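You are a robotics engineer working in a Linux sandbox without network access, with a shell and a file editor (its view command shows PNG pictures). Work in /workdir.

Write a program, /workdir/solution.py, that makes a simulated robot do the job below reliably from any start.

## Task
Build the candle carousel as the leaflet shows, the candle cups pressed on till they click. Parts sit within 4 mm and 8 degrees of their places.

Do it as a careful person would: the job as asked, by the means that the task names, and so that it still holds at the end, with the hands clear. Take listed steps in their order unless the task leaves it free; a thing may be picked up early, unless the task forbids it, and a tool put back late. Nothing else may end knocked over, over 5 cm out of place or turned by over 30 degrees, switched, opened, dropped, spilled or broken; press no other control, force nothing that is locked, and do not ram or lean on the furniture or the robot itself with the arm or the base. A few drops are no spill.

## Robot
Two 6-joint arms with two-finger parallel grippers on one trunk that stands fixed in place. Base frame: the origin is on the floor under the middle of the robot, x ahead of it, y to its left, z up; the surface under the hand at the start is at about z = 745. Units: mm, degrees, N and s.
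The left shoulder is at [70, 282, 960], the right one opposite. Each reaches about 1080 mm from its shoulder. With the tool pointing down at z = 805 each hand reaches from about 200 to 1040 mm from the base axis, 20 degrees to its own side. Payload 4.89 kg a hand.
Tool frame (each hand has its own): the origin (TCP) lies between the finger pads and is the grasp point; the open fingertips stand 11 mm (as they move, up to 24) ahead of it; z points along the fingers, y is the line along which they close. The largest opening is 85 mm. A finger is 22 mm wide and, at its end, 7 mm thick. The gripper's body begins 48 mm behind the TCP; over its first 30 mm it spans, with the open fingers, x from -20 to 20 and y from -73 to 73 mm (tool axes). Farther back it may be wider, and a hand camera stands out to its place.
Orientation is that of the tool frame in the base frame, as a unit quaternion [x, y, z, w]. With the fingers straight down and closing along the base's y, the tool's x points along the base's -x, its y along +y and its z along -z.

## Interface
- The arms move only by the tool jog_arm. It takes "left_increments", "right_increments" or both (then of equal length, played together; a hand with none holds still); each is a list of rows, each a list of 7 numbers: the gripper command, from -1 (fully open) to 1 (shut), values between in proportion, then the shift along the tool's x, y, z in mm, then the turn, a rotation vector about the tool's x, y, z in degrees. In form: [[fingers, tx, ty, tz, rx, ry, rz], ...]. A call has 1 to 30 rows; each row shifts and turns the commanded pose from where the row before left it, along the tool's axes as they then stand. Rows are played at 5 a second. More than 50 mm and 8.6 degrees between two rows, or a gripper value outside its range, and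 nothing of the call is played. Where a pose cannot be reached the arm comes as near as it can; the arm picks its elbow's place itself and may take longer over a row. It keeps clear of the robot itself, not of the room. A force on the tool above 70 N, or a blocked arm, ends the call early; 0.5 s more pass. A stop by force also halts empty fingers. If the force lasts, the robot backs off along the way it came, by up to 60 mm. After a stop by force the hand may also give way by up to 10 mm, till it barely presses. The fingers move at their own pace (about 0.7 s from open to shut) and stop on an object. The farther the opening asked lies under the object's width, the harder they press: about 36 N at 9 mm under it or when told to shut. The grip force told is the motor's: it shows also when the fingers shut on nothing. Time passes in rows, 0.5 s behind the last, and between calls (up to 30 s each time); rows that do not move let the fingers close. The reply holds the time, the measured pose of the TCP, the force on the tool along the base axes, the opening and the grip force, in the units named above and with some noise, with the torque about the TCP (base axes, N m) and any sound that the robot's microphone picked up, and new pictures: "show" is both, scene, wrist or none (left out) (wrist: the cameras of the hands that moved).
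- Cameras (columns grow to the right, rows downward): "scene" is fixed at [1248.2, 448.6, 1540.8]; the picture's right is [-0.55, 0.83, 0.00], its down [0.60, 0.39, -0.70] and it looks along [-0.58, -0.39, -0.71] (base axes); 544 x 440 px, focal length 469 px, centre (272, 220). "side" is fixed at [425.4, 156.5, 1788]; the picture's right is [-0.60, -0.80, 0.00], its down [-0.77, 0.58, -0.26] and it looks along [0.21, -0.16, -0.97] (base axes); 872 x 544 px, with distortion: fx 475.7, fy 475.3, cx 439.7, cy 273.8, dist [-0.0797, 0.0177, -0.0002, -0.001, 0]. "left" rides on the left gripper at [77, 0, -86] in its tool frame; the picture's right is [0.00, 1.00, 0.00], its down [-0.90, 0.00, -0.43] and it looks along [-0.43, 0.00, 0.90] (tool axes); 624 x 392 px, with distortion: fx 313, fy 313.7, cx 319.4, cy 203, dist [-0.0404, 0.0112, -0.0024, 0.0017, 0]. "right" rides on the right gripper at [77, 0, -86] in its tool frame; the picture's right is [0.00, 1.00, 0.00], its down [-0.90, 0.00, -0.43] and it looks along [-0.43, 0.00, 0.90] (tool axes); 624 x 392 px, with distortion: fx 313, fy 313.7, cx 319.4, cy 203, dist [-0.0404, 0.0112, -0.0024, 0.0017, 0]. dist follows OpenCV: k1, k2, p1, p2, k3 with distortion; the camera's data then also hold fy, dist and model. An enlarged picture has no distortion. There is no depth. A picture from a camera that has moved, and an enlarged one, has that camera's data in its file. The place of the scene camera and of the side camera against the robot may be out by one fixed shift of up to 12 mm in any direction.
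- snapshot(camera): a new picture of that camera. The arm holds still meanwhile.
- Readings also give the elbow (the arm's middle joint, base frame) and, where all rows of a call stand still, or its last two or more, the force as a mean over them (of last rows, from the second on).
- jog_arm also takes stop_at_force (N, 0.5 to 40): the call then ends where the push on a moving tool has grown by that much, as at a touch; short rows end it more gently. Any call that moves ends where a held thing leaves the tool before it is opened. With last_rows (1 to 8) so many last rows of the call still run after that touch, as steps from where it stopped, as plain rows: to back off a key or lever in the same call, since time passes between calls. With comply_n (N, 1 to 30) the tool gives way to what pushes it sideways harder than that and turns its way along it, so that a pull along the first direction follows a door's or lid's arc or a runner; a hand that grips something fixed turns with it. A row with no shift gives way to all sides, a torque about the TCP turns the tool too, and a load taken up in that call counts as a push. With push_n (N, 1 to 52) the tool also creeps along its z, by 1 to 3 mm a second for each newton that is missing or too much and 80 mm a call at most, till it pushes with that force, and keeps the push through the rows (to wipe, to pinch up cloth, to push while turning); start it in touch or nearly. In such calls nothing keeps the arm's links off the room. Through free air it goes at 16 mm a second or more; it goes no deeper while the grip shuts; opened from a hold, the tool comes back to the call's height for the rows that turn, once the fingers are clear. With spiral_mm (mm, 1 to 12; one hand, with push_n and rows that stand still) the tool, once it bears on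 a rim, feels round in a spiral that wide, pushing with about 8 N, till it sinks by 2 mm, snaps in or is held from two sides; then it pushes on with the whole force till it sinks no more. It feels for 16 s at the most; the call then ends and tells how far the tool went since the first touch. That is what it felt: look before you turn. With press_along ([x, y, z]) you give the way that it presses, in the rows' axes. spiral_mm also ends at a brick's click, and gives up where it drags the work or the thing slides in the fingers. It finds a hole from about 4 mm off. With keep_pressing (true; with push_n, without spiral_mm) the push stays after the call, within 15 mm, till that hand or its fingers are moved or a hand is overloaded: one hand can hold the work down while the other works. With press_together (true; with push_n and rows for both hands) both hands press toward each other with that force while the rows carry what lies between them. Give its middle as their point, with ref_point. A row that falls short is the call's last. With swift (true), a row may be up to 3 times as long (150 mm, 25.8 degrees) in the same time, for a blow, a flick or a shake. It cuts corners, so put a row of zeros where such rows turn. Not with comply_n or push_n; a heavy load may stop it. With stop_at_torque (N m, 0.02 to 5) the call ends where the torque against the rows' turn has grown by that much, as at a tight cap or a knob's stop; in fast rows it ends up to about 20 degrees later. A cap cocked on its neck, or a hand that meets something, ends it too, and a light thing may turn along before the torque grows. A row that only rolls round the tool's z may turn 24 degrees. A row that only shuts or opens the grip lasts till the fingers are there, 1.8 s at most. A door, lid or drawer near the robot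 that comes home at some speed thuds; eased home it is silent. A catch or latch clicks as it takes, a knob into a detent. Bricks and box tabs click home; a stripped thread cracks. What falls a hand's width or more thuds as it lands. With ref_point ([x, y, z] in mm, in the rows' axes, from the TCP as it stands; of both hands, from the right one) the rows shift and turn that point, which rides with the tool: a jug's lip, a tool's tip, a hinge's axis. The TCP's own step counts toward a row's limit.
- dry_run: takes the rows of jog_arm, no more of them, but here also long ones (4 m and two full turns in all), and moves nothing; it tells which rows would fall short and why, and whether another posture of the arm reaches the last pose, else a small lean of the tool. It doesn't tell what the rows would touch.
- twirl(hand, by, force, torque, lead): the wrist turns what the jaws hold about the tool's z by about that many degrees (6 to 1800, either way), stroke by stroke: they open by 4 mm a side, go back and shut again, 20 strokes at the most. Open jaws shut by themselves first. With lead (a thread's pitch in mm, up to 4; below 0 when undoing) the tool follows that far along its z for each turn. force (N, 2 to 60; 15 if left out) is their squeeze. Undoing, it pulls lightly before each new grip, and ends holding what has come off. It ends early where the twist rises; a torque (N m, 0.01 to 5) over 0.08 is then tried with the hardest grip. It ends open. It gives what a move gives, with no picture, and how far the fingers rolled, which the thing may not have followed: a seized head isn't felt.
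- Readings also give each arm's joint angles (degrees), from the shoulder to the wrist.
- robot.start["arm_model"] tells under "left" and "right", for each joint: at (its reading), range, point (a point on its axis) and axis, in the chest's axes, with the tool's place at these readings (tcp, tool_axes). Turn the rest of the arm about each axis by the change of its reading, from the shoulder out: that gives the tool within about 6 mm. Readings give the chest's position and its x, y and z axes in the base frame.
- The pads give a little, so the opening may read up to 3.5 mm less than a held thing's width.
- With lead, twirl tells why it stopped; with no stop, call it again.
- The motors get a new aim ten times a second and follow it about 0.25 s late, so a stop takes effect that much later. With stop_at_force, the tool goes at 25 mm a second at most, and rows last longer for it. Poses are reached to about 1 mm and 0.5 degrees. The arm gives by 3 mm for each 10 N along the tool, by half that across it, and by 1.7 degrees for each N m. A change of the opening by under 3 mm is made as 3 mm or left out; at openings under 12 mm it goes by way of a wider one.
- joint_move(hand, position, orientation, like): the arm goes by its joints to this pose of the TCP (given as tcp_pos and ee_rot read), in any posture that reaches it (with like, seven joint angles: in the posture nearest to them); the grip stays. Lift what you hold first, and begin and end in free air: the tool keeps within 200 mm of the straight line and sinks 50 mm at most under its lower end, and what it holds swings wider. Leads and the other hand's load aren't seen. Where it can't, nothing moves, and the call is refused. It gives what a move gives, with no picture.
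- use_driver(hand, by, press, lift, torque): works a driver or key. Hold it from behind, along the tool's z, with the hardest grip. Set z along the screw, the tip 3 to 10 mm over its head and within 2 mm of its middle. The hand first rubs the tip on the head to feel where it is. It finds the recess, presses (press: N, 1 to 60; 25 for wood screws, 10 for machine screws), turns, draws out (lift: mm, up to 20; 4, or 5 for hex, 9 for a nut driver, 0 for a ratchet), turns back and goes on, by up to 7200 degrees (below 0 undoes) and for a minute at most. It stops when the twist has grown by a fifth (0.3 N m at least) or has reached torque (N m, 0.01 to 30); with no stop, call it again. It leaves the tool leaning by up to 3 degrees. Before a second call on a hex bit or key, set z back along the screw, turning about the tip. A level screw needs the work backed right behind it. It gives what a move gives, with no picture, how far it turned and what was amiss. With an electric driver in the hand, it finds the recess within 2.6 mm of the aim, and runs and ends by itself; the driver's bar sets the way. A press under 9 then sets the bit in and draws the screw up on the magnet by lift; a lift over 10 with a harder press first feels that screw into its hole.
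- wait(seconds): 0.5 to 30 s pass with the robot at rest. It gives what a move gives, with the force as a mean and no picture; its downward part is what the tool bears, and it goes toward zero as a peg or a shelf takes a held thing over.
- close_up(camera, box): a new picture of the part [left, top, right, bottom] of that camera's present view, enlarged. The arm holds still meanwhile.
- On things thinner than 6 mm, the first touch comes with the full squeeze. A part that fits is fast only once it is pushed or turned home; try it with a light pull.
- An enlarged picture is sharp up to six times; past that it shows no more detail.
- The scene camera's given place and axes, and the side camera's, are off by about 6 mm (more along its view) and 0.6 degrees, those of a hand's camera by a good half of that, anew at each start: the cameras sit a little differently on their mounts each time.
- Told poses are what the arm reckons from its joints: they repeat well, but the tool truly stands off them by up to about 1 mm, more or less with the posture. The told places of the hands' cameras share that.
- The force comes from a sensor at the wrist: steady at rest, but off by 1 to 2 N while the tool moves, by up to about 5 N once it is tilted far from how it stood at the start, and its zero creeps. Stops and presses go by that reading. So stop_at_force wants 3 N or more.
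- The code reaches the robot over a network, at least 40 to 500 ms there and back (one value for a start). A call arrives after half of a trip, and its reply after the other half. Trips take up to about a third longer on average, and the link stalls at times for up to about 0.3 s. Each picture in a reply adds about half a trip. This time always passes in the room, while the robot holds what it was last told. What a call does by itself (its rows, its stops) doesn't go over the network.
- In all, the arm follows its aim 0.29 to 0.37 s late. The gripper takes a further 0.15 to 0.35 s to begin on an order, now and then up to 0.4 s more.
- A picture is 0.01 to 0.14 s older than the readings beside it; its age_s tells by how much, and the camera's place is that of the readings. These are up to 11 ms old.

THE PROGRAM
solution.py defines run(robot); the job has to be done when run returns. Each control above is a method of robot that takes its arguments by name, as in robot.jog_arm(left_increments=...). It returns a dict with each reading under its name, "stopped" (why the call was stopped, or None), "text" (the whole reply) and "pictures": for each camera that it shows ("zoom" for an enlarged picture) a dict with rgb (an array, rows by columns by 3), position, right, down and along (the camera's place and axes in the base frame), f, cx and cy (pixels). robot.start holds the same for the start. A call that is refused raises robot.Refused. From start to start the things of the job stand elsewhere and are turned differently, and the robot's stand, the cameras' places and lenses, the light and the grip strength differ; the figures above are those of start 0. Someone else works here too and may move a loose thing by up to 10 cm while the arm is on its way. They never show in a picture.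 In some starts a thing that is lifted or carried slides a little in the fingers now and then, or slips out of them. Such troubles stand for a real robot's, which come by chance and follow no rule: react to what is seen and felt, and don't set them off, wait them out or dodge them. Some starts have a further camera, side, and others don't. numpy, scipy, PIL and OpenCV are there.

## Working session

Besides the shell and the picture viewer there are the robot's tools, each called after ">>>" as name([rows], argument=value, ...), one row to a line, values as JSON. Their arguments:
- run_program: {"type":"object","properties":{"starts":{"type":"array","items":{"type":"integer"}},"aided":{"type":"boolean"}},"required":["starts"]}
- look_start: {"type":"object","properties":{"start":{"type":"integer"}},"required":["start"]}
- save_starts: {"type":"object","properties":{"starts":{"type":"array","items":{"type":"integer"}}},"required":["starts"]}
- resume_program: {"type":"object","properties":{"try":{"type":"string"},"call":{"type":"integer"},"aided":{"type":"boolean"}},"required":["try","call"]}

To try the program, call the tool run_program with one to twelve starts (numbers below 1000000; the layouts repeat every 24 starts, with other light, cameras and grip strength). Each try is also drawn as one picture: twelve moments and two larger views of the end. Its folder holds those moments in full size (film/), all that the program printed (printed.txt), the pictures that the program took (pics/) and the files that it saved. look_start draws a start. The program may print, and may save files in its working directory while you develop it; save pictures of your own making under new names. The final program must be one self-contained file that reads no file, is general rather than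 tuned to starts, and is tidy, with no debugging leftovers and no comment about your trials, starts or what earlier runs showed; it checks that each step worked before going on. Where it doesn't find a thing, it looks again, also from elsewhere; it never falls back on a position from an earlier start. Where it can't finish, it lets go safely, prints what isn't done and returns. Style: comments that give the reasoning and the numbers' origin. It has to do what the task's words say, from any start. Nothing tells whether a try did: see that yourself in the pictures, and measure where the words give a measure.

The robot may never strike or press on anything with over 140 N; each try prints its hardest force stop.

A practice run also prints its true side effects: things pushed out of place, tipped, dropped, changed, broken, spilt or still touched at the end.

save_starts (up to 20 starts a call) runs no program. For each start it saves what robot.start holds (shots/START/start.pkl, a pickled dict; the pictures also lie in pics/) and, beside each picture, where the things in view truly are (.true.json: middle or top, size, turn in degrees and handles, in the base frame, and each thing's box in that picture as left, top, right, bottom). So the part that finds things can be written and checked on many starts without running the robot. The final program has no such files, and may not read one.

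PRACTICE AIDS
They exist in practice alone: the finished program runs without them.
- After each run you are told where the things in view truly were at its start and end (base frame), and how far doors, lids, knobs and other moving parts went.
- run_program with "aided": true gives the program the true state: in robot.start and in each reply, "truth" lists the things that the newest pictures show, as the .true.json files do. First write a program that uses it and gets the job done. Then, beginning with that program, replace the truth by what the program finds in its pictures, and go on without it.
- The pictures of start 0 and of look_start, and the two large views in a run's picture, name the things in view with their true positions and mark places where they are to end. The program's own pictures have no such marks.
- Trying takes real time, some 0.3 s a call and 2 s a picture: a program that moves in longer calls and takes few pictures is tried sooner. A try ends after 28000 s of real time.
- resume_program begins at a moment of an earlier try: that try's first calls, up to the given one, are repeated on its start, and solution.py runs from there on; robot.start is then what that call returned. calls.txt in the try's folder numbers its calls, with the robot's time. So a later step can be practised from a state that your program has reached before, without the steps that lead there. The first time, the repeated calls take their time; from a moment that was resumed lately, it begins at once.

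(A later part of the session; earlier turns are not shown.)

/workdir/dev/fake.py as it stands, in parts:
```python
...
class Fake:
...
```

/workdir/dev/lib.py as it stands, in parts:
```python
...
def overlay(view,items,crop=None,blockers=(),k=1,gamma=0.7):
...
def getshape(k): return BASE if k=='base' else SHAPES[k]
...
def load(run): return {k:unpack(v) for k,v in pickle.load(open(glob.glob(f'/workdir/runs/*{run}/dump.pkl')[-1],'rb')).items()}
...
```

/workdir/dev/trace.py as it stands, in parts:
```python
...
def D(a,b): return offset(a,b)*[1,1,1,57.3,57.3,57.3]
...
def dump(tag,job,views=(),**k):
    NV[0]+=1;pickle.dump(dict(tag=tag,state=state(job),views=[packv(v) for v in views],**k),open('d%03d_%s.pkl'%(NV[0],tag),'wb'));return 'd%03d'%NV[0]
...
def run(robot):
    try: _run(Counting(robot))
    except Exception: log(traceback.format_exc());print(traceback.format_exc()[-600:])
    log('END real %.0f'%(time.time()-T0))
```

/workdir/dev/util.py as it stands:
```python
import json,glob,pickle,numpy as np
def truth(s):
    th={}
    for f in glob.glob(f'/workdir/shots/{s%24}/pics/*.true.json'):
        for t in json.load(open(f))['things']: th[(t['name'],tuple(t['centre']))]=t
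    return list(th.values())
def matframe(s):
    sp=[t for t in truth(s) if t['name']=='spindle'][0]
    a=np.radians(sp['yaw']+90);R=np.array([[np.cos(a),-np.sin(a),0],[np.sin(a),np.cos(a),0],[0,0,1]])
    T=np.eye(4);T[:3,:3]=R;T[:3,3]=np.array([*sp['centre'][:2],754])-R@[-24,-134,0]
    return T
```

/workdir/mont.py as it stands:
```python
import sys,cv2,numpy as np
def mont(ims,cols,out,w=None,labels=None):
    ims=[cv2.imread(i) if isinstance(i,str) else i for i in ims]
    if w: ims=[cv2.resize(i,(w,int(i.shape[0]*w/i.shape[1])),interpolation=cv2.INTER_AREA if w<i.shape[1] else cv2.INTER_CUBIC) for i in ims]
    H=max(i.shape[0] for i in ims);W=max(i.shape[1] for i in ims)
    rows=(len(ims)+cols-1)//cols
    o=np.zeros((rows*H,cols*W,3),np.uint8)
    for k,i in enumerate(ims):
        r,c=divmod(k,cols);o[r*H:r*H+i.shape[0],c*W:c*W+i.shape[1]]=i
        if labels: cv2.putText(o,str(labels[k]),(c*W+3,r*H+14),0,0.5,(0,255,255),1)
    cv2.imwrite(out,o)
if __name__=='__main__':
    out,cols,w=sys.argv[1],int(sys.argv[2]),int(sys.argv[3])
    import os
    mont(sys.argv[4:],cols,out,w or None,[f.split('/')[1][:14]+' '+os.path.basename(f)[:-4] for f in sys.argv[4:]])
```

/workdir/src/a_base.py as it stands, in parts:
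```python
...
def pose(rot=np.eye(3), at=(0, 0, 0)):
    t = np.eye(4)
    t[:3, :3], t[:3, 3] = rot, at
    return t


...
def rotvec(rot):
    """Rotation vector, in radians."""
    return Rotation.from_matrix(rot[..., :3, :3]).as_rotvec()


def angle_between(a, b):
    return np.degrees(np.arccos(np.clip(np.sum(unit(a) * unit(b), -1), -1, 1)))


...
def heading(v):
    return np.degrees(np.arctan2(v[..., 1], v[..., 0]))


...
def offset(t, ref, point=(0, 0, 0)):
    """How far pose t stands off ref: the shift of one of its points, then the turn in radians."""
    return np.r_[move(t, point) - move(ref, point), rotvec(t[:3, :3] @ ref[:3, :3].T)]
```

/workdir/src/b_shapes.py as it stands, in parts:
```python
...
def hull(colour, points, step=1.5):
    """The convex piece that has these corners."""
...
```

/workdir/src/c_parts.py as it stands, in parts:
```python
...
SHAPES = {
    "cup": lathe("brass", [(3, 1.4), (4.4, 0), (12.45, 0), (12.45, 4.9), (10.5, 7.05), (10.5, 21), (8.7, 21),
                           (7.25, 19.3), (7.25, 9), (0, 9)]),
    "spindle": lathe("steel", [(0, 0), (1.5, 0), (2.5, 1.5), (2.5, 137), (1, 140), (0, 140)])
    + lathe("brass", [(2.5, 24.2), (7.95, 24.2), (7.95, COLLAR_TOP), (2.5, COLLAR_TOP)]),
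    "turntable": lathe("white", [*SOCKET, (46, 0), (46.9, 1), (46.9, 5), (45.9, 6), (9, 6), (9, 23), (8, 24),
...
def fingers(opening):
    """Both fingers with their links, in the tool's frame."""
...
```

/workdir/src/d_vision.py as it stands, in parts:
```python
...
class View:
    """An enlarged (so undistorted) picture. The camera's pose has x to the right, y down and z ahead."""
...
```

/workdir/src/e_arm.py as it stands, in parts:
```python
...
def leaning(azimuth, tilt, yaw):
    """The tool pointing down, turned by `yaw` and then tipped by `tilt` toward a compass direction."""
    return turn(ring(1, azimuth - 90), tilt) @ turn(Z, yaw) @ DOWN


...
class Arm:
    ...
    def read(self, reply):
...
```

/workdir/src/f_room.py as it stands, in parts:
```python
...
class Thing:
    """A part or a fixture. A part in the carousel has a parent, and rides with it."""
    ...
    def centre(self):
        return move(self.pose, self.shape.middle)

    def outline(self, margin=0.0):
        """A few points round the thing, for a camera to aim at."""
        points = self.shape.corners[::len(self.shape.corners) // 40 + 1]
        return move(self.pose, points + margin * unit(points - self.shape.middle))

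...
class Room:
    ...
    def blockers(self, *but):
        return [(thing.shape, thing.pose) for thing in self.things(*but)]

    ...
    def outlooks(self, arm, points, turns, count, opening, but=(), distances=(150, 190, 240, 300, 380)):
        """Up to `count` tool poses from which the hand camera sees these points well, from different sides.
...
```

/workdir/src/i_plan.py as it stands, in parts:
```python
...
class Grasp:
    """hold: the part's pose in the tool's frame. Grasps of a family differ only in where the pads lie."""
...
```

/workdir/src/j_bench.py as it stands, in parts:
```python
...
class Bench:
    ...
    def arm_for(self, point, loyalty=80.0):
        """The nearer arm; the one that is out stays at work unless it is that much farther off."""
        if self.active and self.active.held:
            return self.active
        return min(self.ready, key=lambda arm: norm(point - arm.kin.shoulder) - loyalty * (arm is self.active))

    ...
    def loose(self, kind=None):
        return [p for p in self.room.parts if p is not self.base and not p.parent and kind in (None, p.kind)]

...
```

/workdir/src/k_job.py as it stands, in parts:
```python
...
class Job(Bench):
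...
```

```bash
cd /workdir && cat src/k_job.py dev/trace.py
```

```text
# ---------------------------------------------------------------------------------------------
# Building.
# ---------------------------------------------------------------------------------------------

GIVE = 0.3  # mm that the arm gives along the tool for each newton

# How a part may be put down for a new grasp, the best way first. A vane that is upside down or on its
# side can't be laid down right side up, as a finger would be under it; it is stood on its end.
LAY_BY_RESTS = {"cup": [np.eye(4), RESTS["cup"][3]], "spindle": RESTS["spindle"][1:], "vane": [RESTS["vane"][0], ON_END]}


class Job(Bench):
    def __init__(self, robot):
        super().__init__(robot)
        self.regrasp = False  # whether the part in the hand is to be put down again

    def lacking(self):
        """The kinds that are not yet all in the carousel, in the leaflet's order, with how many are not."""
        built = [p.kind for p in self.room.parts if p.parent]
        return {kind: KIT[kind] - built.count(kind) for kind in SEATS if built.count(kind) < KIT[kind]}

    def seat_targets(self, kind):
        """The free seats, their poses and their costs. Far seats go first, as fewer grasps reach them."""
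        seats = self.free_seats(kind)
        poses = [seat_pose(kind, *seat) for seat in seats]
        ranges = np.array([min(norm(t[:3, 3] - arm.kin.shoulder) for arm in self.ready) for t in poses])
        return seats, poses, (ranges.max() - ranges) / 60

    def lay_by_targets(self, part):
        """Sets of poses, with costs, to put a part down in; the last one has it lie the way it did."""
        for rest in LAY_BY_RESTS.get(part.kind, [np.eye(4)]) + [pose(part.pose[:3, :3])]:
            poses, penalties = lay_bys(self.room, part, rest, self.base)
            if poses:
                yield poses, penalties

    def fetch(self, kind):
        """Takes up one more part of a kind, with a grasp that can seat it if there is one."""
        if not self.loose(kind):
            self.search(kind)
        if not self.loose(kind):
            raise Setback(f"no {kind} can be found")
        # First what lies on the carousel, and then what the arm that is out can take.
        part = min(self.loose(kind), key=lambda p: (p.tries, norm(p.centre - self.base.centre) > 100,
                                                    self.arm_for(p.centre) is not self.active, -p.centre[2]))
        part.tries += 1
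        arm, was = self.arm_for(part.centre), part.centre
        local = move(inv(self.room.mat), was)
        views = self.views_of(arm, part.outline(22), 3, [part])
        self.review(views, local - 60, local + 60, part)
        near = [p for p in self.loose(kind) if p is part or norm(p.centre - was) < 30]
        if not near:
            raise Setback(f"a {kind} is no longer where it was", was)
        part = min(near, key=lambda p: norm(p.centre - was))
        handicaps = {other: 1.5 * (other is not arm) for other in self.ready}
        # A cup is pressed on hard, and under that load a leaning arm would give way sideways.
        options = [g for g in grasps(kind) if kind != "cup" or g.pitch < 20]
        plan = plan_move(self.room, part, options, *self.seat_targets(kind)[1:], handicaps)
        self.regrasp = not plan
        for poses, penalties in self.lay_by_targets(part):
            plan = plan or plan_move(self.room, part, grasps(kind), poses, penalties, handicaps)
        if not plan:
            raise Setback(f"a {kind} lies where no grasp gets at it")
        self.pick(plan[0], part, plan[1])

    def pick(self, arm, part, stance):
        grasp, blockers = stance.grasp, self.room.blockers(part)
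        part.pose = stance.tool @ grasp.hold
        self.enter(arm, stance.tool, stance.retreat, 35, grasp.opening)
        # A last look: the part may have been moved, and from here the arm's own errors cancel.
        view = arm.look(part.outline(8))
        t = fit(part.shape, part.pose, [view], belief(0.6, 1), 2, blockers)
        if len(visible_edges(part.shape, t, view, blockers)[0]) > 30 and support(part.shape, t, [view], blockers) < 0.35:
            raise Setback(f"a {part.kind} is no longer where it was", part.centre)
        tool = t @ inv(grasp.hold)
        arm.creep(tool, 6, 4)
        short = (inv(arm.at) @ tool)[:3, 3]
        if norm(short) > 2.5:
            raise Setback("something is in the fingers' way", part.centre)
        arm.grip(0)
        if not -3.7 < arm.opening - grasp.width < 2:
            arm.grip(grasp.opening)
            raise Setback(f"the fingers have not shut squarely on a {part.kind}", part.centre)
        self.room.parts.remove(part)
        part.tries = 0
        arm.held, arm.grasp = (part, shift(short * [1, 0, 1]) @ grasp.hold), grasp  # The fingers have centred it.
        arm.way_out = shift(stance.lift) @ tool
        arm.withdraw()
        self.check_hold(arm)

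    def check_hold(self, arm, also=np.zeros((0, 3))):
        """Measures how the part lies in the fingers. Gives the picture, which shows the points in `also` too."""
        part, hold = arm.held
        view = arm.look(np.vstack([move(arm.at @ hold, 1.1 * part.shape.corners), also]))
        view.blockers, shape, tool = view.blockers[:1], part.shape, view.tool
        pads = np.array([0, 0, fingertip(arm.opening) - 7])
        guess, pivot = tool @ hold, move(inv(hold), pads)
        # Between the pads a part can slide in their plane and turn about the line of closing, and little else.
        firm, slid = belief((0.7, 0.5, 0.7), (1, 1.5, 1), tool), belief((5, 0.5, 5), (1.5, 15, 1.5), tool)
        poses = [fit(shape, guess, [view], firm, 2, pivot=pivot), fit(shape, guess, [view], slid, 5, pivot=pivot)]
        scores = [support(shape, t, [view], slack=0.35) for t in poses]
        if max(scores) < 0.6:
            starts = [tool @ shift([x, 0, z]) @ turn_about(pads, Y, a) @ hold
                      for x, z, a in corners(range(-9, 10, 3), range(-6, 16, 3), range(-30, 31, 10))]
            start = max(starts, key=lambda t: support(shape, t, [view], slack=1.5))
            poses.append(fit(shape, guess, [view], slid, 3, pivot=pivot, start=start))
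            scores.append(support(shape, poses[-1], [view], slack=0.35))
        scores[0] += 0.06
        if max(scores) < 0.35:
            self.regrasp = True
            raise Setback(f"the {part.kind} in the fingers cannot be made out")
        t = poses[int(np.argmax(scores))]
        arm.held = (part, inv(tool) @ t)
        view.blockers.append((shape, t))
        return view

    def stance_for(self, arm, targets, penalties=0.0):
        """The best way to have the part in the hand at one of the targets, or None."""
        part, hold = arm.held
        grasp = Grasp(hold, arm.grasp.width, arm.grasp.opening)
        result = cheapest([Stances(self.room, arm, part, [grasp], targets, penalties)])
        return result and result[1][0]

    def let_go(self, arm, stance):
        """Opens the fingers, once the arm no longer presses, and takes the hand away."""
        if arm.force[2] > 3:
            arm.go(shift(GIVE * (arm.force[2] - 1.5) * Z) @ arm.aim)
        (part, hold), arm.held = arm.held, None
        part.pose, part.tries = arm.at @ hold, 0
        self.room.parts.append(part)
        arm.grip(stance.grasp.opening)
        arm.way_out = shift(stance.retreat) @ arm.aim

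    def put_down(self, arm):
        """Puts the part in the hand down on a free spot of the mat."""
        part = arm.held[0]
        stance = next(filter(None, (self.stance_for(arm, *targets) for targets in self.lay_by_targets(part))), None)
        if not stance:
            raise Impasse(f"there is no place to put a {part.kind} down")
        self.enter(arm, stance.tool, stance.lift, 25)
        if part.tries < 3:
            part.tries += 1
            self.check_hold(arm)
        tool = stance.tool @ stance.grasp.hold @ inv(arm.held[1])
        if arm.creep(shift(5 * Z) @ tool, 5):
            arm.creep(shift(-8 * Z) @ tool, 4, 1.5)
        self.let_go(arm, stance)
        arm.withdraw()

    def insert(self, arm):
        """Seats the part in the hand."""
        part = arm.held[0]
        part.tries += 1
        seats, poses, penalties = self.seat_targets(part.kind)
        stance = part.tries <= 4 and self.stance_for(arm, poses, penalties)
        if not stance:
            self.regrasp, part.tries = True, 0
            return
        parent, seat = seats[stance.target]
        depth = SEATS[part.kind][2]
        mouth = move(poses[stance.target], np.array(corners((-18, 18), (-18, 18), (depth - 12, depth + 4))))
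        toward = heading(parent.centre - arm.kin.shoulder)
        turns = [stance.tool] + [leaning(toward, tilt, toward) for tilt in (0, 25)]
        views = self.views_of(arm, np.vstack([parent.outline(5), mouth]), 2, [parent], turns)
        if not self.follow(parent, views):
            raise Setback(f"the {parent.kind} is not as it was", parent.centre)
        stance = self.stance_for(arm, [seat_pose(part.kind, parent, seat)])
        if not stance:
            return
        home = inv(parent.pose) @ stance.tool @ stance.grasp.hold
        self.enter(arm, stance.tool, stance.lift, depth + 14)
        self.follow(parent, views + [self.check_hold(arm, mouth)])
        home = parent.pose @ home
        change = offset(home @ inv(arm.held[1]), stance.tool)
        if norm(change[:3]) > 5 or np.degrees(norm(change[3:])) > 5:
            return  # The part has slid, so the way in has to be planned anew.
        if not self.push_home(arm, home, depth):
            return
        self.let_go(arm, stance)
        self.mount(part, parent, seat)
        arm.withdraw()
        if part.kind != "cup" and not self.verify(part):
            raise Setback(f"a {part.kind} has not stayed in its seat", part.centre)

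    def push_home(self, arm, home, depth):
        """Slides the part in the hand to its pose `home` from `depth` mm above. Tells whether it got there."""
        def tool_at(height):
            return home @ shift(height * Z) @ inv(arm.held[1])

        def height():
            return (inv(home) @ arm.at @ arm.held[1])[2, 3]

        # The chamfers take up about 2 mm. A repeated try aims a little to one side, another one each time.
        tries = arm.held[0].tries
        home = shift(ring(1.2 * (tries > 2), self.random.uniform(0, 360))) @ home
        if not arm.go(tool_at(depth + 10), stop_at_force=6) or not arm.creep(tool_at(depth + 2), 6, 3):
            return False
        if depth > 40 and arm.creep(tool_at(depth - 10), 6, 2):
            arm.creep(tool_at(10))  # Once threaded, a long way is gone faster.
        for force in (5, 8, 12):
            arm.creep(tool_at(-5), force, 2)
            if height() < 1.5:
                return True
            if arm.held[0].kind == "cup" and height() < depth - 0.7:
                break
        else:
            return False
        # A cup's catch holds it 3 to 5 mm high. Aiming below the seat loads the arm like a spring, up to about 60 N.
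        for under in (3, 6, 9, 12, 14):
            arm.go(tool_at(-under), 2)
            clicked = "snap" in arm.text or "click" in arm.text
            if clicked or arm.stopped or arm.force[2] > 55:
                break
        arm.go(tool_at(0), 3)
        if not clicked:
            self.check_hold(arm)
        return clicked or height() < 1.5

    def recover(self, setback):
        """Takes stock after a setback: first of the carousel, if that may have suffered, then of the loose parts."""
        if self.active:
            self.active.withdraw()
        if setback.near is not None:
            if norm((setback.near - self.base.centre)[:2]) < 170:
                self.inspect()
            self.scan(setback.near, 130)

    def build(self):
        """Each round does what comes next for the carousel as it is seen to be, so mishaps are made good."""
        self.get_bearings()
        setback, idle, fewest = None, 0, sum(KIT.values())
        while idle < 24:  # rounds since the carousel last grew; a part takes two, or four with a new grasp
            try:
                idle, lacking, last, setback = idle + 1, self.lacking(), setback, None
                if sum(lacking.values()) < fewest:
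                    idle, fewest = 0, sum(lacking.values())
                if last:
                    self.recover(last)
                elif self.active.held and (self.regrasp or self.active.held[0].kind != next(iter(lacking))):
                    self.put_down(self.active)
                elif self.active.held:
                    self.insert(self.active)
                elif lacking:
                    self.fetch(next(iter(lacking)))
                elif self.inspect():
                    return
            except Setback as trouble:
                setback = trouble
                print(f"Setback: {trouble}.")
        raise Impasse("the tries for the next part are used up")

    def finish(self):
        """Puts down what is still held and takes the hands clear."""
        arm = self.active
        for _ in range(4):
            try:
                if arm and arm.held:
                    self.put_down(arm)
                if arm:
                    self.park(arm)
                return
            except (Setback, Impasse):
                if arm.held and arm.way_out is None:  # Failing a free spot, straight down onto whatever is there.
                    top, arm.held = arm.aim, None
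                    arm.creep(shift((self.room.mat[2, 3] - top[2, 3]) * Z) @ top, 4)
                    arm.grip(arm.grasp.opening)
                    arm.way_out = top


def run(robot):
    job = None
    try:
        job = Job(robot)
        job.build()
        print("The carousel is built.")
    except (Impasse, Setback, robot.Refused) as reason:
        left = ", ".join(f"{n} x {kind}" for kind, n in (job.lacking() if job else KIT).items())
        print(f"Not done, as {reason}. Not in the carousel: {left}.")
    if job:
        job.finish()
# ---- development tracing (not part of the final program)
import pickle, time, traceback
np.set_printoptions(precision=1,suppress=True,linewidth=200)
LOG=open('log.txt','w');T0=time.time();CLOCK=[0];DEPTH=[0];NV=[0]
def log(*a): print('%5.0f %4.0f'%(CLOCK[0],time.process_time()),' '*DEPTH[0],*a,file=LOG,flush=True)
def P(t): return f"{t[:3,3]}{np.degrees(rotvec(t))}"
def D(a,b): return offset(a,b)*[1,1,1,57.3,57.3,57.3]
def N(p): return f"{p.kind}{p.centre.round().astype(int)}t{angle_between(p.pose[:3,2],Z):.0f}"
def packv(v): return dict(jpg=cv2.imencode('.jpg',v.rgb,[cv2.IMWRITE_JPEG_QUALITY,95])[1],camera=v.camera,told=v.told,f=v.f,centre=v.centre,tool=v.tool,tint=v.tint,opening=getattr(v,'opening',0),held=getattr(v,'held',None))
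def state(job):
    r=job.room;ix={id(p):k for k,p in enumerate(r.parts)}
    return dict(mat=r.mat,leaflet=r.leaflet.corners,clutter=r.clutter,parts=[(p.kind,p.pose,ix.get(id(p.parent)),p.seat) for p in r.parts],
        arms=[dict(name=a.name,at=a.at,aim=a.aim,mount=a.mount,bias=a.bias,tint=a.tint,opening=a.opening,asked=a.asked,ready=a in job.ready,active=a is job.active,way_out=a.way_out,
        held=a.held and (a.held[0].kind,a.held[1],a.grasp.width,a.grasp.opening,a.held[0].pose)) for a in job.arms],regrasp=job.regrasp)
def dump(tag,job,views=(),**k):
    NV[0]+=1;pickle.dump(dict(tag=tag,state=state(job),views=[packv(v) for v in views],**k),open('d%03d_%s.pkl'%(NV[0],tag),'wb'));return 'd%03d'%NV[0]
def patch(cls,name):
    def deco(f):
        old=getattr(cls,name)
        def new(*a,**k): return f(old,*a,**k)
        setattr(cls,name,new)
    return deco
def nest(cls,name,desc=lambda *a,**k:''):
    @patch(cls,name)
    def _(old,*a,**k):
        log('>',name,desc(*a,**k));DEPTH[0]+=1
        try: return old(*a,**k)
        except (Setback,Impasse) as e:
            if not getattr(e,'told',0): e.told=1;log('!!',type(e).__name__,e)
            raise
        finally: DEPTH[0]-=1
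NCALL=[0]
@patch(Arm,'read')
def _(old,a,reply):
    old(a,reply);CLOCK[0]=reply.get('clock',0)
    extra=[l[:110] for l in a.text.split('\n') if not l.startswith(('left_','right_','chest','clock','left joints','right joints','stops so','hardest')) and l.strip() and 'as was asked' not in l]
    if extra and CLOCK[0]>0: log('   TEXT',' / '.join(extra))
@patch(Arm,'look')
def _(old,a,points=None):
    v=old(a,points);v.opening=a.opening;v.held=a.held and (a.held[0].kind,a.held[1]);return v
@patch(Arm,'creep')
def _(old,a,goal,force=8.,step=5.):
    r=old(a,goal,force,step)
    if not r or step<5: log('creep',force,r,'off',D(a.at,goal),'F',a.force,'w',a.opening)
    return r
@patch(Arm,'go')
def _(old,a,goal,step=40.,**k):
    r=old(a,goal,step,**k)
    if step<5 and not k: log('go',r,'off',D(a.at,goal)[:3],'F',a.force,'w',a.opening)
    return r
@patch(Bench,'travel')
def _(old,j,arm,goal,opening=None):
    r=old(j,arm,goal,opening)
    if not r: log('no route',arm.name,P(arm.aim),'->',P(goal),dump('route',j,goal=goal,opening=opening))
    return r
@patch(Bench,'views_of')
def _(old,j,arm,points,count,*a,**k):
    r=old(j,arm,points,count,*a,**k)
    if len(r)<count: log('views',len(r),'of',count)
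    return r
@patch(Bench,'calibrate')
def _(old,j,arm):
    old(j,arm);log('calibrated',arm.name,arm in j.ready,P(arm.mount),'bias',arm.bias,'base',P(j.base.pose))
@patch(Bench,'review')
def _(old,j,views,low,high,doubted=None):
    before={p:(N(p),p.pose) for p in j.loose()};d=dump('review',j,views,low=low,high=high,doubted=doubted and j.room.parts.index(doubted));old(j,views,low,high,doubted)
    log('review',d,len(views),'gone',[v[0] for p,v in before.items() if p not in j.room.parts],'new',[N(p) for p in j.room.parts if p not in before and not p.parent and p is not j.base],
        'moved',[(N(p),D(p.pose,v[1]).round().tolist()) for p,v in before.items() if p in j.room.parts and np.max(np.abs(D(p.pose,v[1]))/[1,1,1,2,2,2])>2.5],'missing',j.missing())
@patch(Bench,'follow')
def _(old,j,thing,views,reach=3.):
    t=thing.pose;r=old(j,thing,views,reach)
    log('follow',thing.kind,r,D(thing.pose,t),'yaw %.0f'%heading((inv(j.base.pose)@thing.pose)[:3,0]),'' if r else dump('follow',j,views,thing=j.room.parts.index(thing)));return r
_sits=Bench.sits
def sits_(kind,t,seat):
    r=_sits(kind,t,seat)
    if norm(t[:3,3]-seat[:3,3])<15: log('sits',kind,r,P(inv(seat)@t))
    return r
Bench.sits=staticmethod(sits_)
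@patch(Job,'check_hold')
def _(old,j,arm,*a):
    h=arm.held[1];v=old(j,arm,*a);w=View.__new__(View);w.__dict__={**v.__dict__,'blockers':v.blockers[:1]};p=arm.held[0]
    log('hold',D(arm.held[1],h),'sup %.2f'%support(p.shape,v.tool@arm.held[1],[w],slack=.35),'w',arm.opening,dump('hold',j,[v],was=h));return v
_plan=plan_move
def plan_move(room,part,options,targets,penalties,handicaps):
    t=time.process_time();r=_plan(room,part,options,targets,penalties,handicaps)
    if r:
        g=r[1].grasp;log('plan',N(part),r[0].name,'pitch %.0f'%g.pitch,'tip',move(inv(g.hold),[0,0,fingertip(g.width)]),'w',g.width,g.opening,'tilts %.0f %.0f'%tuple(angle_between(s.tool[:3,2],-Z) for s in r[1:]),'target',r[2].target,'of',len(targets),'%.1fs'%(time.process_time()-t))
    else: log('NO PLAN',N(part),len(targets),'%.1fs'%(time.process_time()-t))
    return r
_rsu=right_side_up
def right_side_up(t,views,blockers):
    r=_rsu(t,views,blockers)
    if np.dot(r[:3,2],t[:3,2])<0: log('flip',t[:3,3],'to tilt %.0f'%angle_between(r[:3,2],Z))
    return r
nest(Job,'fetch',lambda j,k:k+' '+dump('fetch',j)+' call %d'%NCALL[0]);nest(Job,'insert',lambda j,a:a.name+' '+dump('insert',j)+' call %d'%NCALL[0]);nest(Job,'put_down',lambda j,a:dump('put',j)+' call %d'%NCALL[0])
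nest(Job,'recover',lambda j,s:str(s));nest(Bench,'inspect');nest(Bench,'search',lambda j,k:k);nest(Bench,'scan',lambda j,p,r,d=None:f'{p} {r}');nest(Bench,'get_bearings');nest(Bench,'find_base');nest(Job,'finish')
@patch(Bench,'verify')
def _(old,j,part):
    r=old(j,part);log('verified' if r else 'NOT VERIFIED',N(part));return r
class Counting:
    def __init__(s,r): s.r=r;s.start=r.start;s.Refused=r.Refused
    def __getattr__(s,k):
        f=getattr(s.r,k)
        def g(*a,**kw): NCALL[0]+=1;return f(*a,**kw)
        return g
_run=run
def run(robot):
    try: _run(Counting(robot))
    except Exception: log(traceback.format_exc());print(traceback.format_exc()[-600:])
    log('END real %.0f'%(time.time()-T0))
```

```bash
cd /workdir && cat dev/lib.py dev/fake.py dev/t13.py dev/ed.py dev/build.py; cut -c1-220 runs/015_start22/log.txt | tail -40
```

```text
import sys,os,pickle,glob,time
sys.path.insert(0,'/workdir');sys.path.insert(0,'/workdir/dev')
for _f in sorted(glob.glob('/workdir/src/*.py')):
    exec(compile(open(_f).read(),_f,'exec'),globals())
from mont import mont
from util import truth,matframe
np.set_printoptions(precision=2,suppress=True,linewidth=170)
def overlay(view,items,crop=None,blockers=(),k=1,gamma=0.7):
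    im=(255*(view.rgb[...,::-1]/255.)**gamma).astype(np.uint8)
    if k!=1: im=cv2.resize(im,None,fx=k,fy=k,interpolation=cv2.INTER_CUBIC)
    im=np.ascontiguousarray(im)
    for shape,t in items:
        e,w=visible_edges(shape,t,view,blockers)
        if not len(e): continue
        a=view.project(move(t,e[:,:3]-0.3*e[:,3:6]));b=view.project(move(t,e[:,:3]+0.3*e[:,3:6]))
        for p,q,ww in zip(a,b,w):
            cv2.line(im,tuple((((p+.5)*k-.5)*16).astype(int).tolist()),tuple((((q+.5)*k-.5)*16).astype(int).tolist()),(0,255,255) if ww==1 else (255,0,255),1,cv2.LINE_AA,4)
    return im
def undist(p):
    if p.get('dist') is None or not np.any(p['dist']): return p
    K=np.array([[p['f'],0,p['cx']],[0,p.get('fy',p['f']),p['cy']],[0,0,1.]]);K2=K.copy();K2[1,1]=p['f']
    return {**p,'rgb':cv2.undistort(p['rgb'],K,np.array(p['dist']),None,K2),'dist':None}
def mkview(d):
    c=d['told'];v=View(dict(rgb=d['rgb'],position=c[:3,3],right=c[:3,0],down=c[:3,1],along=c[:3,2],f=d['f'],cx=d['centre'][0],cy=d['centre'][1]));v.camera=d['camera'];return v
def getshape(k): return BASE if k=='base' else SHAPES[k]
def unpack(x):
    if isinstance(x,dict) and 'rgb' in x:
        v=mkview(x);v.tool=x['tool'];v.blockers=[(fingers(round(x.get('opening',0))),v.tool)] if v.tool is not None else [];return v
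    if isinstance(x,list): return [unpack(y) for y in x]
    return x
def load(run): return {k:unpack(v) for k,v in pickle.load(open(glob.glob(f'/workdir/runs/*{run}/dump.pkl')[-1],'rb')).items()}
def recal(D):
    for h in ('left','right'):
        if ('cal',h) in D:
            vs,own,m,b=D['cal',h]
            for v in vs: v.camera=v.told
            m1,b1=fit_mount(D['mat']@BASE_ON_MAT,3,vs)
            for v in D['leaf']+sum(D['tiles'],[]):
                if np.allclose(v.told@m,v.camera,atol=1e-6): v.camera=v.told@m1
            D['cal',h]=(vs,own,m1,b1);D['base']=b1
    return D
KIND={'chime candle':'candle','fir tree':'tree','fan hub':'hub','fan vane':'vane','finial':'finial','spindle':'spindle','turntable':'turntable'}
RUNS=[96,100,102,106,110,111,113,114,117]
def scene(s):
    D=recal(load(f'start{s}'));vs=sum(D['tiles'],[]);T=matframe(s)
    mat=shift([*D['base'][:2,3],754.4])@turn(Z,heading(T[:3,0]))@inv(BASE_ON_MAT)
    room=Room([],mat);room.parts.append(Thing('base',BASE,D['base']));room.leaflet=find_leaflet(D['leaf'],mat)
    for h in ('left','right'):
        if ('cal',h) in D:
            tint=mat_tint(D['cal',h][0],mat,room.blockers())
            for v in vs+D['cal',h][0]:
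                if np.allclose(v.told@D['cal',h][2],v.camera,atol=1e-6): v.tint=tint
    return room,vs,D
def tcentre(kind,t): return move(t,SHAPES[kind].middle-[0,0,3*(kind=='candle')])
def compare(s,found):
    tr=truth(s);out=[]
    for o in tr:
        k=KIND[o['name']];c=[f for f in found if f.kind==k];f=min(c,key=lambda f:norm(tcentre(k,f.pose)-o['centre']),default=None)
        d=norm(tcentre(k,f.pose)-o['centre']) if f is not None else 999
        if d>10: out.append(f"MISSING {k} {o['centre']} tilt {o['tilt']}");continue
        tilt=angle_between(f.pose[:3,2],Z);dt=min(abs(tilt-o['tilt']),abs(180-tilt-o['tilt']) if k=='vane' else 999)
        if d>2.5 or dt>5 or f.edges<.65: out.append(f"poor {k} d {d:.1f} tilt {tilt:.0f}/{o['tilt']} e {f.edges:.2f} c {f.colour:.2f}")
    out.append('cups '+' '.join(f"({angle_between(f.pose[:3,2],Z):.0f}deg z{f.centre[2]:.0f} e{f.edges:.2f} c{f.colour:.2f})" for f in found if f.kind=='cup'))
    return out
# a kinematic stand-in for the robot: no pictures worth anything
from lib import *
class Fake:
    class Refused(Exception): pass
    def __init__(s,n):
        s.start=pickle.load(open(f'/workdir/shots/{n}/start.pkl','rb'));s.r=dict(s.start);s.r['stopped']=None;s.r['text']='';s.rows=0
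    def jog_arm(s,**k):
        for h in ('left','right'):
            if h+'_increments' in k:
                t=pose(Rotation.from_quat(s.r[h+'_ee_rot']).as_matrix(),s.r[h+'_tcp_pos'])
                for r in k[h+'_increments']:
                    assert norm(np.array(r[1:4]))<=50 and norm(np.array(r[4:]))<=8.6,r
                    t=t@pose(cv2.Rodrigues(np.radians(r[4:]))[0],r[1:4]);s.rows+=1
                s.r[h+'_ee_rot']=Rotation.from_matrix(t[:3,:3]).as_quat();s.r[h+'_tcp_pos']=t[:3,3];s.r[h+'_grip_width']=(1-r[0])*42.5
        return s.r
    def close_up(s,camera,box):
        t=pose(Rotation.from_quat(s.r[camera+'_ee_rot']).as_matrix(),s.r[camera+'_tcp_pos'])@CAMERA
        return {**s.r,'pictures':{'zoom':dict(rgb=np.full((388,624,3),99,np.uint8),position=t[:3,3],right=t[:3,0],down=t[:3,1],along=t[:3,2],f=600,cx=312,cy=194)}}
if __name__=='__main__':
    os.chdir('/workdir/tmp')
    for f in sys.argv[2:]: exec(compile(open('/workdir/dev/'+f).read(),f,'exec'),globals())
    r=Fake(int(sys.argv[1]));t0=time.time();run(r);print('rows',r.rows,time.time()-t0);print(open('log.txt').read())
from lib import *
from fake import Fake
import json
def N(p): return f"{p.kind}{p.centre.round().astype(int)}t{angle_between(p.pose[:3,2],Z):.0f}"
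def mkjob(s,room):
    j=Job.__new__(Job);r=Fake(s%24);j.arms=[Arm(r,h) for h in ('left','right')];room.arms=j.arms;j.room=room;j.base=room.parts[0];room.clutter=68
    j.ready=[a for a in j.arms if norm(j.base.centre-a.kin.shoulder)<1060];j.active=None
    for a in j.arms:
        t=heading(room.mat[:3,3]-a.kin.shoulder)*.3;a.at=a.aim=shift(a.kin.shoulder*[1,1,0]+ring(370,t,1080))@leaning(0,0,t)
    return j
def dry(j,verbose=1):
    room=j.room
    for kind in SEATS:
      while kind in j.lacking():
        if not j.loose(kind): print('none',kind);break
        part=min(j.loose(kind),key=lambda p:(p.tries,-p.centre[2]));part.tries+=1;t0=time.time();arm=j.arm_for(part.centre)
        H={o:1.5*(o is not arm) for o in j.ready};opts=[g for g in grasps(kind) if kind!='cup' or g.pitch<20]
        seats,poses,pen=j.seat_targets(kind);plan=plan_move(room,part,opts,poses,pen,H);how='direct'
        if not plan:
            for k,(poses,pen) in enumerate(j.lay_by_targets(part)):
                plan=plan_move(room,part,grasps(kind),poses,pen,H);how='stage%d'%k
                if plan: break
        if not plan or part.tries>4:
            print('  NO PLAN',N(part),'%.1fs'%(time.time()-t0))
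            if part.tries>1: j.mount(part,*seats[0])
            continue
        g=plan[1].grasp
        if verbose or how!='direct' or time.time()-t0>4: print('  ',how,N(part),plan[0].name,'pitch %.0f'%g.pitch,'tip',move(inv(g.hold),[0,0,fingertip(g.width)]).round(1),'w',g.width,g.opening,'tilts %.0f %.0f'%tuple(angle_between(s.tool[:3,2],-Z) for s in plan[1:]),'tgt',plan[2].target,'shafts',[int(norm(x)) for s in plan[1:] for x in (s.lift,s.retreat)],'%.1fs'%(time.time()-t0))
        part.pose=plan[2].tool@g.hold
        if how=='direct': j.mount(part,*seats[plan[2].target])
if __name__=='__main__':
  for s in map(int,sys.argv[2:]):
    room,vs,D=scene(s);f=f'/workdir/tmp/parts{s}.pkl'
    if not os.path.exists(f):
        F=Finder(room,vs);t=room.mat@shift([-25,-135,0]);sp=F.refine('spindle',t,F.best_views(t[:3,3]+40*Z));room.parts.append(Thing('spindle',SHAPES['spindle'],sp.pose))
        found=Finder(room,vs).find({k:n for k,n in KIT.items() if k!='spindle'},*WORKTOP);room.parts.pop();pickle.dump([(x.kind,x.pose) for x in found+[sp]],open(f,'wb'))
    room.parts+=[Thing(k,SHAPES[k],t) for k,t in pickle.load(open(f,'rb'))];print('==',s,len(room.parts)-1)
    dry(mkjob(s,room),int(sys.argv[1]))
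def sub(f,a,b):
    f='/workdir/src/'+f;s=open(f).read();assert s.count(a)==1,(f,a,s.count(a));open(f,'w').write(s.replace(a,b))
import sys,glob
src=''.join(open(f).read() for f in sorted(glob.glob('/workdir/src/*.py')))
for f in sys.argv[1:]: src+='\n\n'+open(f).read()
open('/workdir/solution.py','w').write(src)
  359   26   views 0 of 3
  359   27  Traceback (most recent call last):
  File "solution.py", line 2212, in run
    try: _run(Counting(robot))
         ~~~~^^^^^^^^^^^^^^^^^
  File "solution.py", line 2096, in run
    job.build()
    ~~~~~~~~~^^
  File "solution.py", line 2066, in build
    self.fetch(next(iter(lacking)))
    ~~~~~~~~~~^^^^^^^^^^^^^^^^^^^^^
  File "solution.py", line 2124, in new
    def new(*a,**k): return f(old,*a,**k)
                            ~^^^^^^^^^^^^
  File "solution.py", line 2131, in _
    try: return old(*a,**k)
                ~~~^^^^^^^^
  File "solution.py", line 1872, in fetch
    self.review(views, local - 60, local + 60, part)
    ~~~~~~~~~~~^^^^^^^^^^^^^^^^^^^^^^^^^^^^^^^^^^^^^
  File "solution.py", line 2124, in new
    def new(*a,**k): return f(old,*a,**k)
                            ~^^^^^^^^^^^^
  File "solution.py", line 2170, in _
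    before={p:(N(p),p.pose) for p in j.loose()};d=dump('review',j,views,low=low,high=high,doubted=doubted and j.room.parts.index(doubted));old(j,views,low,high,doubted)
                                                                                                                                           ~~~^^^^^^^^^^^^^^^^^^^^^^^^^^
  File "solution.py", line 1709, in review
    found = Finder(self.room, views).find(self.missing(), low, high)
  File "solution.py", line 1302, in find
    for seed in itertools.islice(fresh, 4 + 3 * sum(wanted.get(kind, 0) for kind in kinds)):
                ~~~~~~~~~~~~~~~~^^^^^^^^^^^^^^^^^^^^^^^^^^^^^^^^^^^^^^^^^^^^^^^^^^^^^^^^^^^
  File "solution.py", line 1300, in <genexpr>
    fresh = (seed for seed in self.seeds(paint, low, high) if not any(
                              ~~~~~~~~~~^^^^^^^^^^^^^^^^^^
  File "solution.py", line 1238, in seeds
    layers = (total[..., 0] + 0.3 * total[..., 1]) / np.maximum(total[..., 1], 1.6) * (points[..., 2] > self.room.floor(points))
              ~~~~~^^^^^^^^
TypeError: 'int' object is not subscriptable

  359   27  END real 517
```

```bash
cd /workdir && cat > dev/dumps.py <<'E'
from lib import *
from fake import Fake
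def N(p): return f"{p.kind}{p.centre.round().astype(int)}t{angle_between(p.pose[:3,2],Z):.0f}"
def P(t): return f"{t[:3,3].round(1)}{np.degrees(rotvec(t)).round(1)}"
def DD(a,b): return (offset(a,b)*[1,1,1,57.3,57.3,57.3]).round(1)
def rundir(run): return sorted(glob.glob(f'/workdir/runs/{run}*' if '_' in str(run) else f'/workdir/runs/*_start{run}'))[-1]
def unview(d):
    c=d['told'];rgb=cv2.imdecode(d['jpg'],1)
    v=View(dict(rgb=rgb,position=c[:3,3],right=c[:3,0],down=c[:3,1],along=c[:3,2],f=d['f'],cx=d['centre'][0],cy=d['centre'][1]));v.camera=d['camera'];v.tool=d['tool'];v.tint=d['tint']
    v.blockers=[(fingers(round(d['opening'])),v.tool)]+([(SHAPES[d['held'][0]],v.tool@d['held'][1])] if d['held'] else []);return v
def ld(run,n):
    """-> job, views, dump"""
    rd=rundir(run);D=pickle.load(open(glob.glob(f'{rd}/d{n:03d}_*.pkl')[0],'rb'));S=D['state'];s=int(rd.split('start')[-1].split('_')[0])
    j=Job.__new__(Job);r=Fake(s%24)
    if os.path.exists(rd+'/start.pkl'): r.start.update(pickle.load(open(rd+'/start.pkl','rb')))
    j.arms=[Arm(r,h) for h in ('left','right')];j.room=room=Room(j.arms,S['mat']);j.random=np.random.default_rng(2)
    room.leaflet=hull('white',S['leaflet'],50);room.clutter=S['clutter']
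    room.parts=[Thing(k,getshape(k),t) for k,t,_,_ in S['parts']]
    for p,(_,_,par,seat) in zip(room.parts,S['parts']): p.parent=None if par is None else room.parts[par];p.seat=seat
    j.base=room.parts[0];j.ready=[];j.active=None;j.regrasp=S['regrasp']
    for a,d in zip(j.arms,S['arms']):
        for k in ('at','aim','mount','bias','tint','opening','asked','way_out'): setattr(a,k,d[k])
        r.r[a.name+'_tcp_pos']=a.aim[:3,3]-a.bias;r.r[a.name+'_ee_rot']=Rotation.from_matrix(a.aim[:3,:3]).as_quat();r.r[a.name+'_grip_width']=a.opening
        if d['ready']: j.ready.append(a)
        if d['active']: j.active=a
        if d['held']: k,h,w,o,t=d['held'];a.held=(Thing(k,SHAPES[k],t),h);a.grasp=Grasp(h,w,o)
    return j,[unview(v) for v in D['views']],D
def show(j,views,out,items=None,cols=2,k=1,raw=False):
    ims=[]
    for v in views:
        if raw: ims.append(overlay(v,[],k=k));continue
        its=items if items is not None else j.room.blockers()
        im=overlay(v,its,blockers=(),k=k)
        ims.append(im)
    while len(ims)%cols: ims.append(np.zeros_like(ims[0]))
    h,w=ims[0].shape[:2];ims=[cv2.resize(i,(w,h)) for i in ims]
    cv2.imwrite('/workdir/tmp/'+out,np.vstack([np.hstack(ims[i:i+cols]) for i in range(0,len(ims),cols)]))
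E
ls runs/015_start22 runs/015_start8 | head -90; ls shots | tr '\n' ' '; cat tab.py | head -20
```

```text
runs/015_start22:
calls.txt
d001_review.pkl
d002_fetch.pkl
d003_review.pkl
d004_hold.pkl
d005_insert.pkl
d006_hold.pkl
d007_fetch.pkl
d008_review.pkl
d009_hold.pkl
d010_insert.pkl
d011_hold.pkl
d012_fetch.pkl
d013_review.pkl
d014_hold.pkl
d015_insert.pkl
d016_hold.pkl
d017_fetch.pkl
d018_review.pkl
film
film.png
log.txt
pics
printed.txt
solution.py

runs/015_start8:
calls.txt
d001_review.pkl
d002_fetch.pkl
d003_review.pkl
d004_hold.pkl
d005_insert.pkl
d006_hold.pkl
d007_fetch.pkl
d008_review.pkl
d009_hold.pkl
d010_insert.pkl
d011_hold.pkl
d012_fetch.pkl
d013_review.pkl
d014_review.pkl
d015_fetch.pkl
d016_review.pkl
d017_route.pkl
d018_fetch.pkl
d019_route.pkl
d020_review.pkl
d021_route.pkl
d022_fetch.pkl
d023_review.pkl
d024_route.pkl
d025_review.pkl
d026_fetch.pkl
d027_review.pkl
d028_fetch.pkl
d029_review.pkl
d030_review.pkl
d031_fetch.pkl
d032_route.pkl
d033_review.pkl
d034_fetch.pkl
d035_route.pkl
d036_review.pkl
d037_review.pkl
d038_review.pkl
d039_fetch.pkl
d040_review.pkl
d041_fetch.pkl
d042_review.pkl
d043_fetch.pkl
d044_review.pkl
d045_fetch.pkl
d046_review.pkl
d047_fetch.pkl
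d048_route.pkl
d049_review.pkl
film
film.png
log.txt
pics
printed.txt
solution.py
0 1 10 11 12 13 14 15 16 17 18 19 2 20 21 22 23 24 25 26 27 28 29 3 30 31 4 48 49 5 50 51 6 7 8 9 import json,glob,pickle,sys
for s in map(int,sys.argv[1:]):
    th={}
    for f in glob.glob(f'shots/{s}/pics/*.true.json'):
        d=json.load(open(f))
        for k in d:
            if k not in('time_s','things'): print('KEY',k)
        for t in d['things']:
            th[(t['name'],tuple(t['centre']))]=t
    st=pickle.load(open(f'shots/{s}/start.pkl','rb'))
    print('== start',s,st['left_tcp_pos'],st['right_tcp_pos'],st['chest position'],st['chest axes'],st['pictures']['left']['f'],st['pictures']['left']['rgb'].shape,st['pictures']['right']['f'])
    for k in sorted(th):
        t=th[k]; print('  ',t['name'],t['centre'],t['size'],t['yaw'],t['tilt'],{a:b for a,b in t.items() if a not in('name','centre','size','yaw','tilt','box','foot_top_z')})
```

```bash
cd /workdir/dev && python3 - <<'E'
from ed import sub
s=open('trace.py').read()
s=s.replace("def run(robot):\n","def run(robot):\n    pickle.dump({k:v for k,v in robot.start.items() if k in ('arm_model','chest position','chest axes')},open('start.pkl','wb'))\n")
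open('trace.py','w').write(s)
E
export OMP_NUM_THREADS=1 OPENBLAS_NUM_THREADS=1; cat > t14.py <<'E'
from dumps import *
j,v,D=ld('015_start22',17)
print([N(p) for p in j.room.parts], j.room.clutter)
p=j.loose('spindle')[0];arm=j.arm_for(p.centre);print(arm.name,P(arm.aim),arm.opening)
pts=p.outline(22);print(pts.round())
toward=heading(pts.mean(0)-arm.kin.shoulder);turns=[leaning(toward,t,toward) for t in (10,0,30)]
print([P(t) for t in j.room.outlooks(arm,pts,turns,3,arm.opening,[p])])
E
python3 t14.py; cut -c1-200 ../runs/015_start22/log.txt | head -70
```

```text
['base[812 -10 774]t0', 'spindle[ 767 -143  824]t1', 'vane[665  31 760]t27', 'vane[887 357 761]t28', 'vane[670 110 760]t26', 'vane[ 872 -231  761]t27', 'vane[ 908 -376  760]t28', 'vane[ 658 -346  760]t28', 'candle[880 257 785]t0', 'candle[687 -83 785]t0', 'finial[ 793 -427  769]t5', 'tree[ 671 -125  778]t3', 'candle[768 159 785]t0', 'tree[ 671 -260  778]t0', 'turntable[749 377 766]t0', 'hub[ 769 -334  769]t0', 'tree[ 914 -256  778]t1', 'cup[886 -11 782]t0', 'cup[775  54 782]t0', 'cup[775 -75 782]t0'] 67.8
right [ 424.8 -362.8 1079.4][-13.9 179.4  -0. ] 0.0
[[ 767. -144.  732.]
 [ 765. -143.  732.]
 [ 764. -146.  732.]
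 [ 767. -145.  732.]
 [ 765. -141.  734.]
 [ 762. -146.  734.]
 [ 768. -147.  734.]
 [ 769. -141.  916.]
 [ 768. -142.  916.]
 [ 770. -143.  916.]
 [ 777. -140.  757.]
 [ 768. -133.  757.]
 [ 758. -135.  757.]
 [ 754. -145.  757.]
 [ 760. -154.  757.]
 [ 771. -155.  757.]
 [ 777. -146.  757.]
 [ 774. -136.  760.]
 [ 764. -132.  760.]
 [ 755. -139.  760.]
 [ 755. -150.  760.]
 [ 764. -156.  760.]
 [ 775. -152.  760.]
 [ 771. -140.  912.]
 [ 769. -146.  912.]
 [ 767. -140.  914.]
 [ 777. -140.  757.]
 [ 757. -136.  758.]
 [ 762. -155.  758.]
 [ 777. -139.  759.]
 [ 757. -136.  759.]
 [ 762. -155.  759.]]
[]
    0    2  > get_bearings 
   51    3   creep 3 False off [-0.6 -0.6  4.3 -0.1 -0.3 -0. ] F [-0.2  0.4  0.4] w 0.0
   51    3   calibrated left True [ 0.6 -1.8 -5.5][-0.   0.1 -0.3] bias [0. 0. 0.] base [810.9  -9.4 754. ][0. 0. 0.]
  100    3   creep 3 False off [ 0.2 -0.1  5.5  0.  -0.1  0.1] F [ 0.3 -0.1  0.7] w 0.0
  100    4   calibrated right True [1.3 0.3 1. ][-0.5 -0.2  0.1] bias [ 1.9 -0.1 -0.3] base [810.9  -9.4 754. ][0. 0. 0.]
  182   10   flip [ 816.5 -258.6  890.3] to tilt 81
  182   10   flip [848.5 359.  902.3] to tilt 78
  182   10   flip [ 855.4 -456.4  940.2] to tilt 74
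  182   11   flip [841.9 358.3 908.3] to tilt 82
  182   22   review d001 24 gone [] new ['vane[665  31 760]t27', 'vane[887 357 761]t28', 'vane[670 110 760]t26', 'vane[ 872 -231  761]t27', 'vane[ 908 -376  760]t28', 'vane[ 658 -346  760]t28', 'cup[6
  182   22  > fetch cup d002 call 91
  206   22   review d003 3 gone [] new [] moved [] missing {}
  206   22   plan cup[737 284 765]t0 left pitch 15 tip [1.8 0.  8.6] w 21 34 tilts 15 15 target 0 of 3 0.3s
  215   22   creep 6 True off [ 0.3  0.2 -0.1  0.2  0.1 -0.2] F [-0.5 -0.2  0.3] w 34.0
  221   22   hold [ 0.3  0.3  0.3  0.1  0.2 -0. ] sup 0.96 w 20.5 d004
  221   22  > insert left d005 call 104
  226   23   follow base True [-0.1  0.2 -0.   0.   0.   0.1] yaw 0 
  232   23   hold [-0.2 -0.   0.4  0.   0.1 -0. ] sup 0.97 w 20.5 d006
  232   23   follow base True [ 0.6 -0.4  0.  -0.  -0.  -0.2] yaw 0 
  235   23   creep 6 True off [-0.  -0.2  0.2  0.   0.1 -0. ] F [-0.1 -0.5  0. ] w 20.5
  237   23   creep 5 False off [-0.  -0.1 10.2  0.   0.1 -0. ] F [ 0.1  0.  -0.3] w 20.5
  238   23   go True off [-0.3 -0.   7.7] F [-3.8  1.6 12.2] w 20.5
  240   23   go False off [-0.3 -0.   9.4] F [-5.   1.8 17. ] w 20.5
  242   23   go False off [-0.3 -0.1 11.5] F [-7.3  0.9 22.6] w 20.5
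  243   23      TEXT heard: snap
  243   23   go False off [ 0.2 -0.2 11.7] F [-7.6  3.1 26.8] w 20.5
  245   23   go True off [ 0.4 -0.3 -0.3] F [-4.2  1.7 12.4] w 20.5
  251   23  > fetch cup d007 call 122
  259   23   review d008 3 gone [] new [] moved [('cup[642 311 764]t0', [-0.0, 0.0, -1.0, 1.0, 8.0, -2.0])] missing {}
  259   24   plan cup[642 311 764]t0 left pitch 0 tip [-0.   0.   7.5] w 21 34 tilts 0 0 target 0 of 2 0.3s
  268   24   creep 6 True off [-0.3  0.3 -0.1  0.1  0.1  0.2] F [-0.5  0.1 -0.3] w 34.3
  274   24   hold [ 0.6  0.3  0.5  0.1  0.  -0. ] sup 0.98 w 20.5 d009
  274   24  > insert left d010 call 135
  281   24   follow base True [ 0.1 -0.3  0.   0.   0.   0.1] yaw 0 
  287   25   hold [ 0.   0.  -0.1 -0.  -0.2 -0. ] sup 0.95 w 20.5 d011
  287   25   follow base True [ 0.1  0.   0.   0.   0.  -0.1] yaw 0 
  290   25   creep 6 True off [ 0.3 -0.8  0.  -0.1 -0.2  0. ] F [-0.7  0.  -0.5] w 20.5
  292   25   creep 5 False off [ 0.1 -0.8  9.2 -0.1 -0.2  0. ] F [0.1 0.3 0.1] w 20.5
  293   25   go True off [ 0.6 -0.7  6.3] F [-4.7  0.1  9.2] w 20.5
  295   25      TEXT heard: snap
  295   25   go True off [ 0.3 -0.7  6.1] F [-1.7 -0.6 11.4] w 20.5
  296   25   go True off [ 0.3 -0.6  0.1] F [-0.3 -2.9  3.4] w 20.5
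  303   25  > fetch cup d012 call 151
  309   25   review d013 3 gone [] new [] moved [] missing {}
  309   25   plan cup[673 217 765]t0 left pitch 0 tip [-0.   0.   7.5] w 21 34 tilts 0 0 target 0 of 1 0.3s
  317   25   creep 6 True off [ 0.1 -0.7 -0.6  0.   0.4  0.1] F [-0.8  0.5  0.4] w 34.3
  323   25   hold [ 0.3  0.4  0.3 -0.2 -0.   0. ] sup 0.88 w 20.8 d014
  323   25  > insert left d015 call 164
  329   26   follow base True [ 0.4 -0.7 -0.  -0.   0.  -0.1] yaw 0 
  334   26   hold [-0.1 -0.   0.2  0.  -0.2  0. ] sup 0.86 w 20.8 d016
  334   26   follow base True [ 0.2  0.1  0.  -0.   0.   0.1] yaw 0 
  337   26   creep 6 True off [-0.6 -0.2  0.4 -0.  -0.3 -0.2] F [-0.4 -0.4 -0.4] w 20.8
  338   26   creep 5 False off [-0.7 -0.  10.3 -0.1 -0.4 -0.2] F [-0.2  0.6  0.1] w 20.8
  340   26   creep 8 False off [-0.5 -0.2 10.1  0.3 -0.  -0.2] F [-0.1  0.6  0. ] w 20.8
  342   26   go True off [-0.3 -0.3  7.4] F [-2.9  2.2 13.2] w 20.8
  344   26   go False off [-0.4 -0.4  8.8] F [-4.   2.7 19.4] w 20.8
  346   26      TEXT heard: snap
  346   26   go False off [-0.2 -0.4  8.8] F [-5.5  2.4 22.2] w 20.8
  347   26   go True off [-0.1 -0.5 -0.2] F [-2.4  0.7  8.7] w 20.8
  355   26  > fetch spindle d017 call 182
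  359   26   views 0 of 3
  359   27  Traceback (most recent call last):
  File "solution.py", line 2212, in run
    try: _run(Counting(robot))
         ~~~~^^^^^^^^^^^^^^^^^
  File "solution.py", line 2096, in run
    job.build()
    ~~~~~~~~~^^
  File "solution.py", line 2066, in build
    self.fetch(next(iter(lacking)))
```

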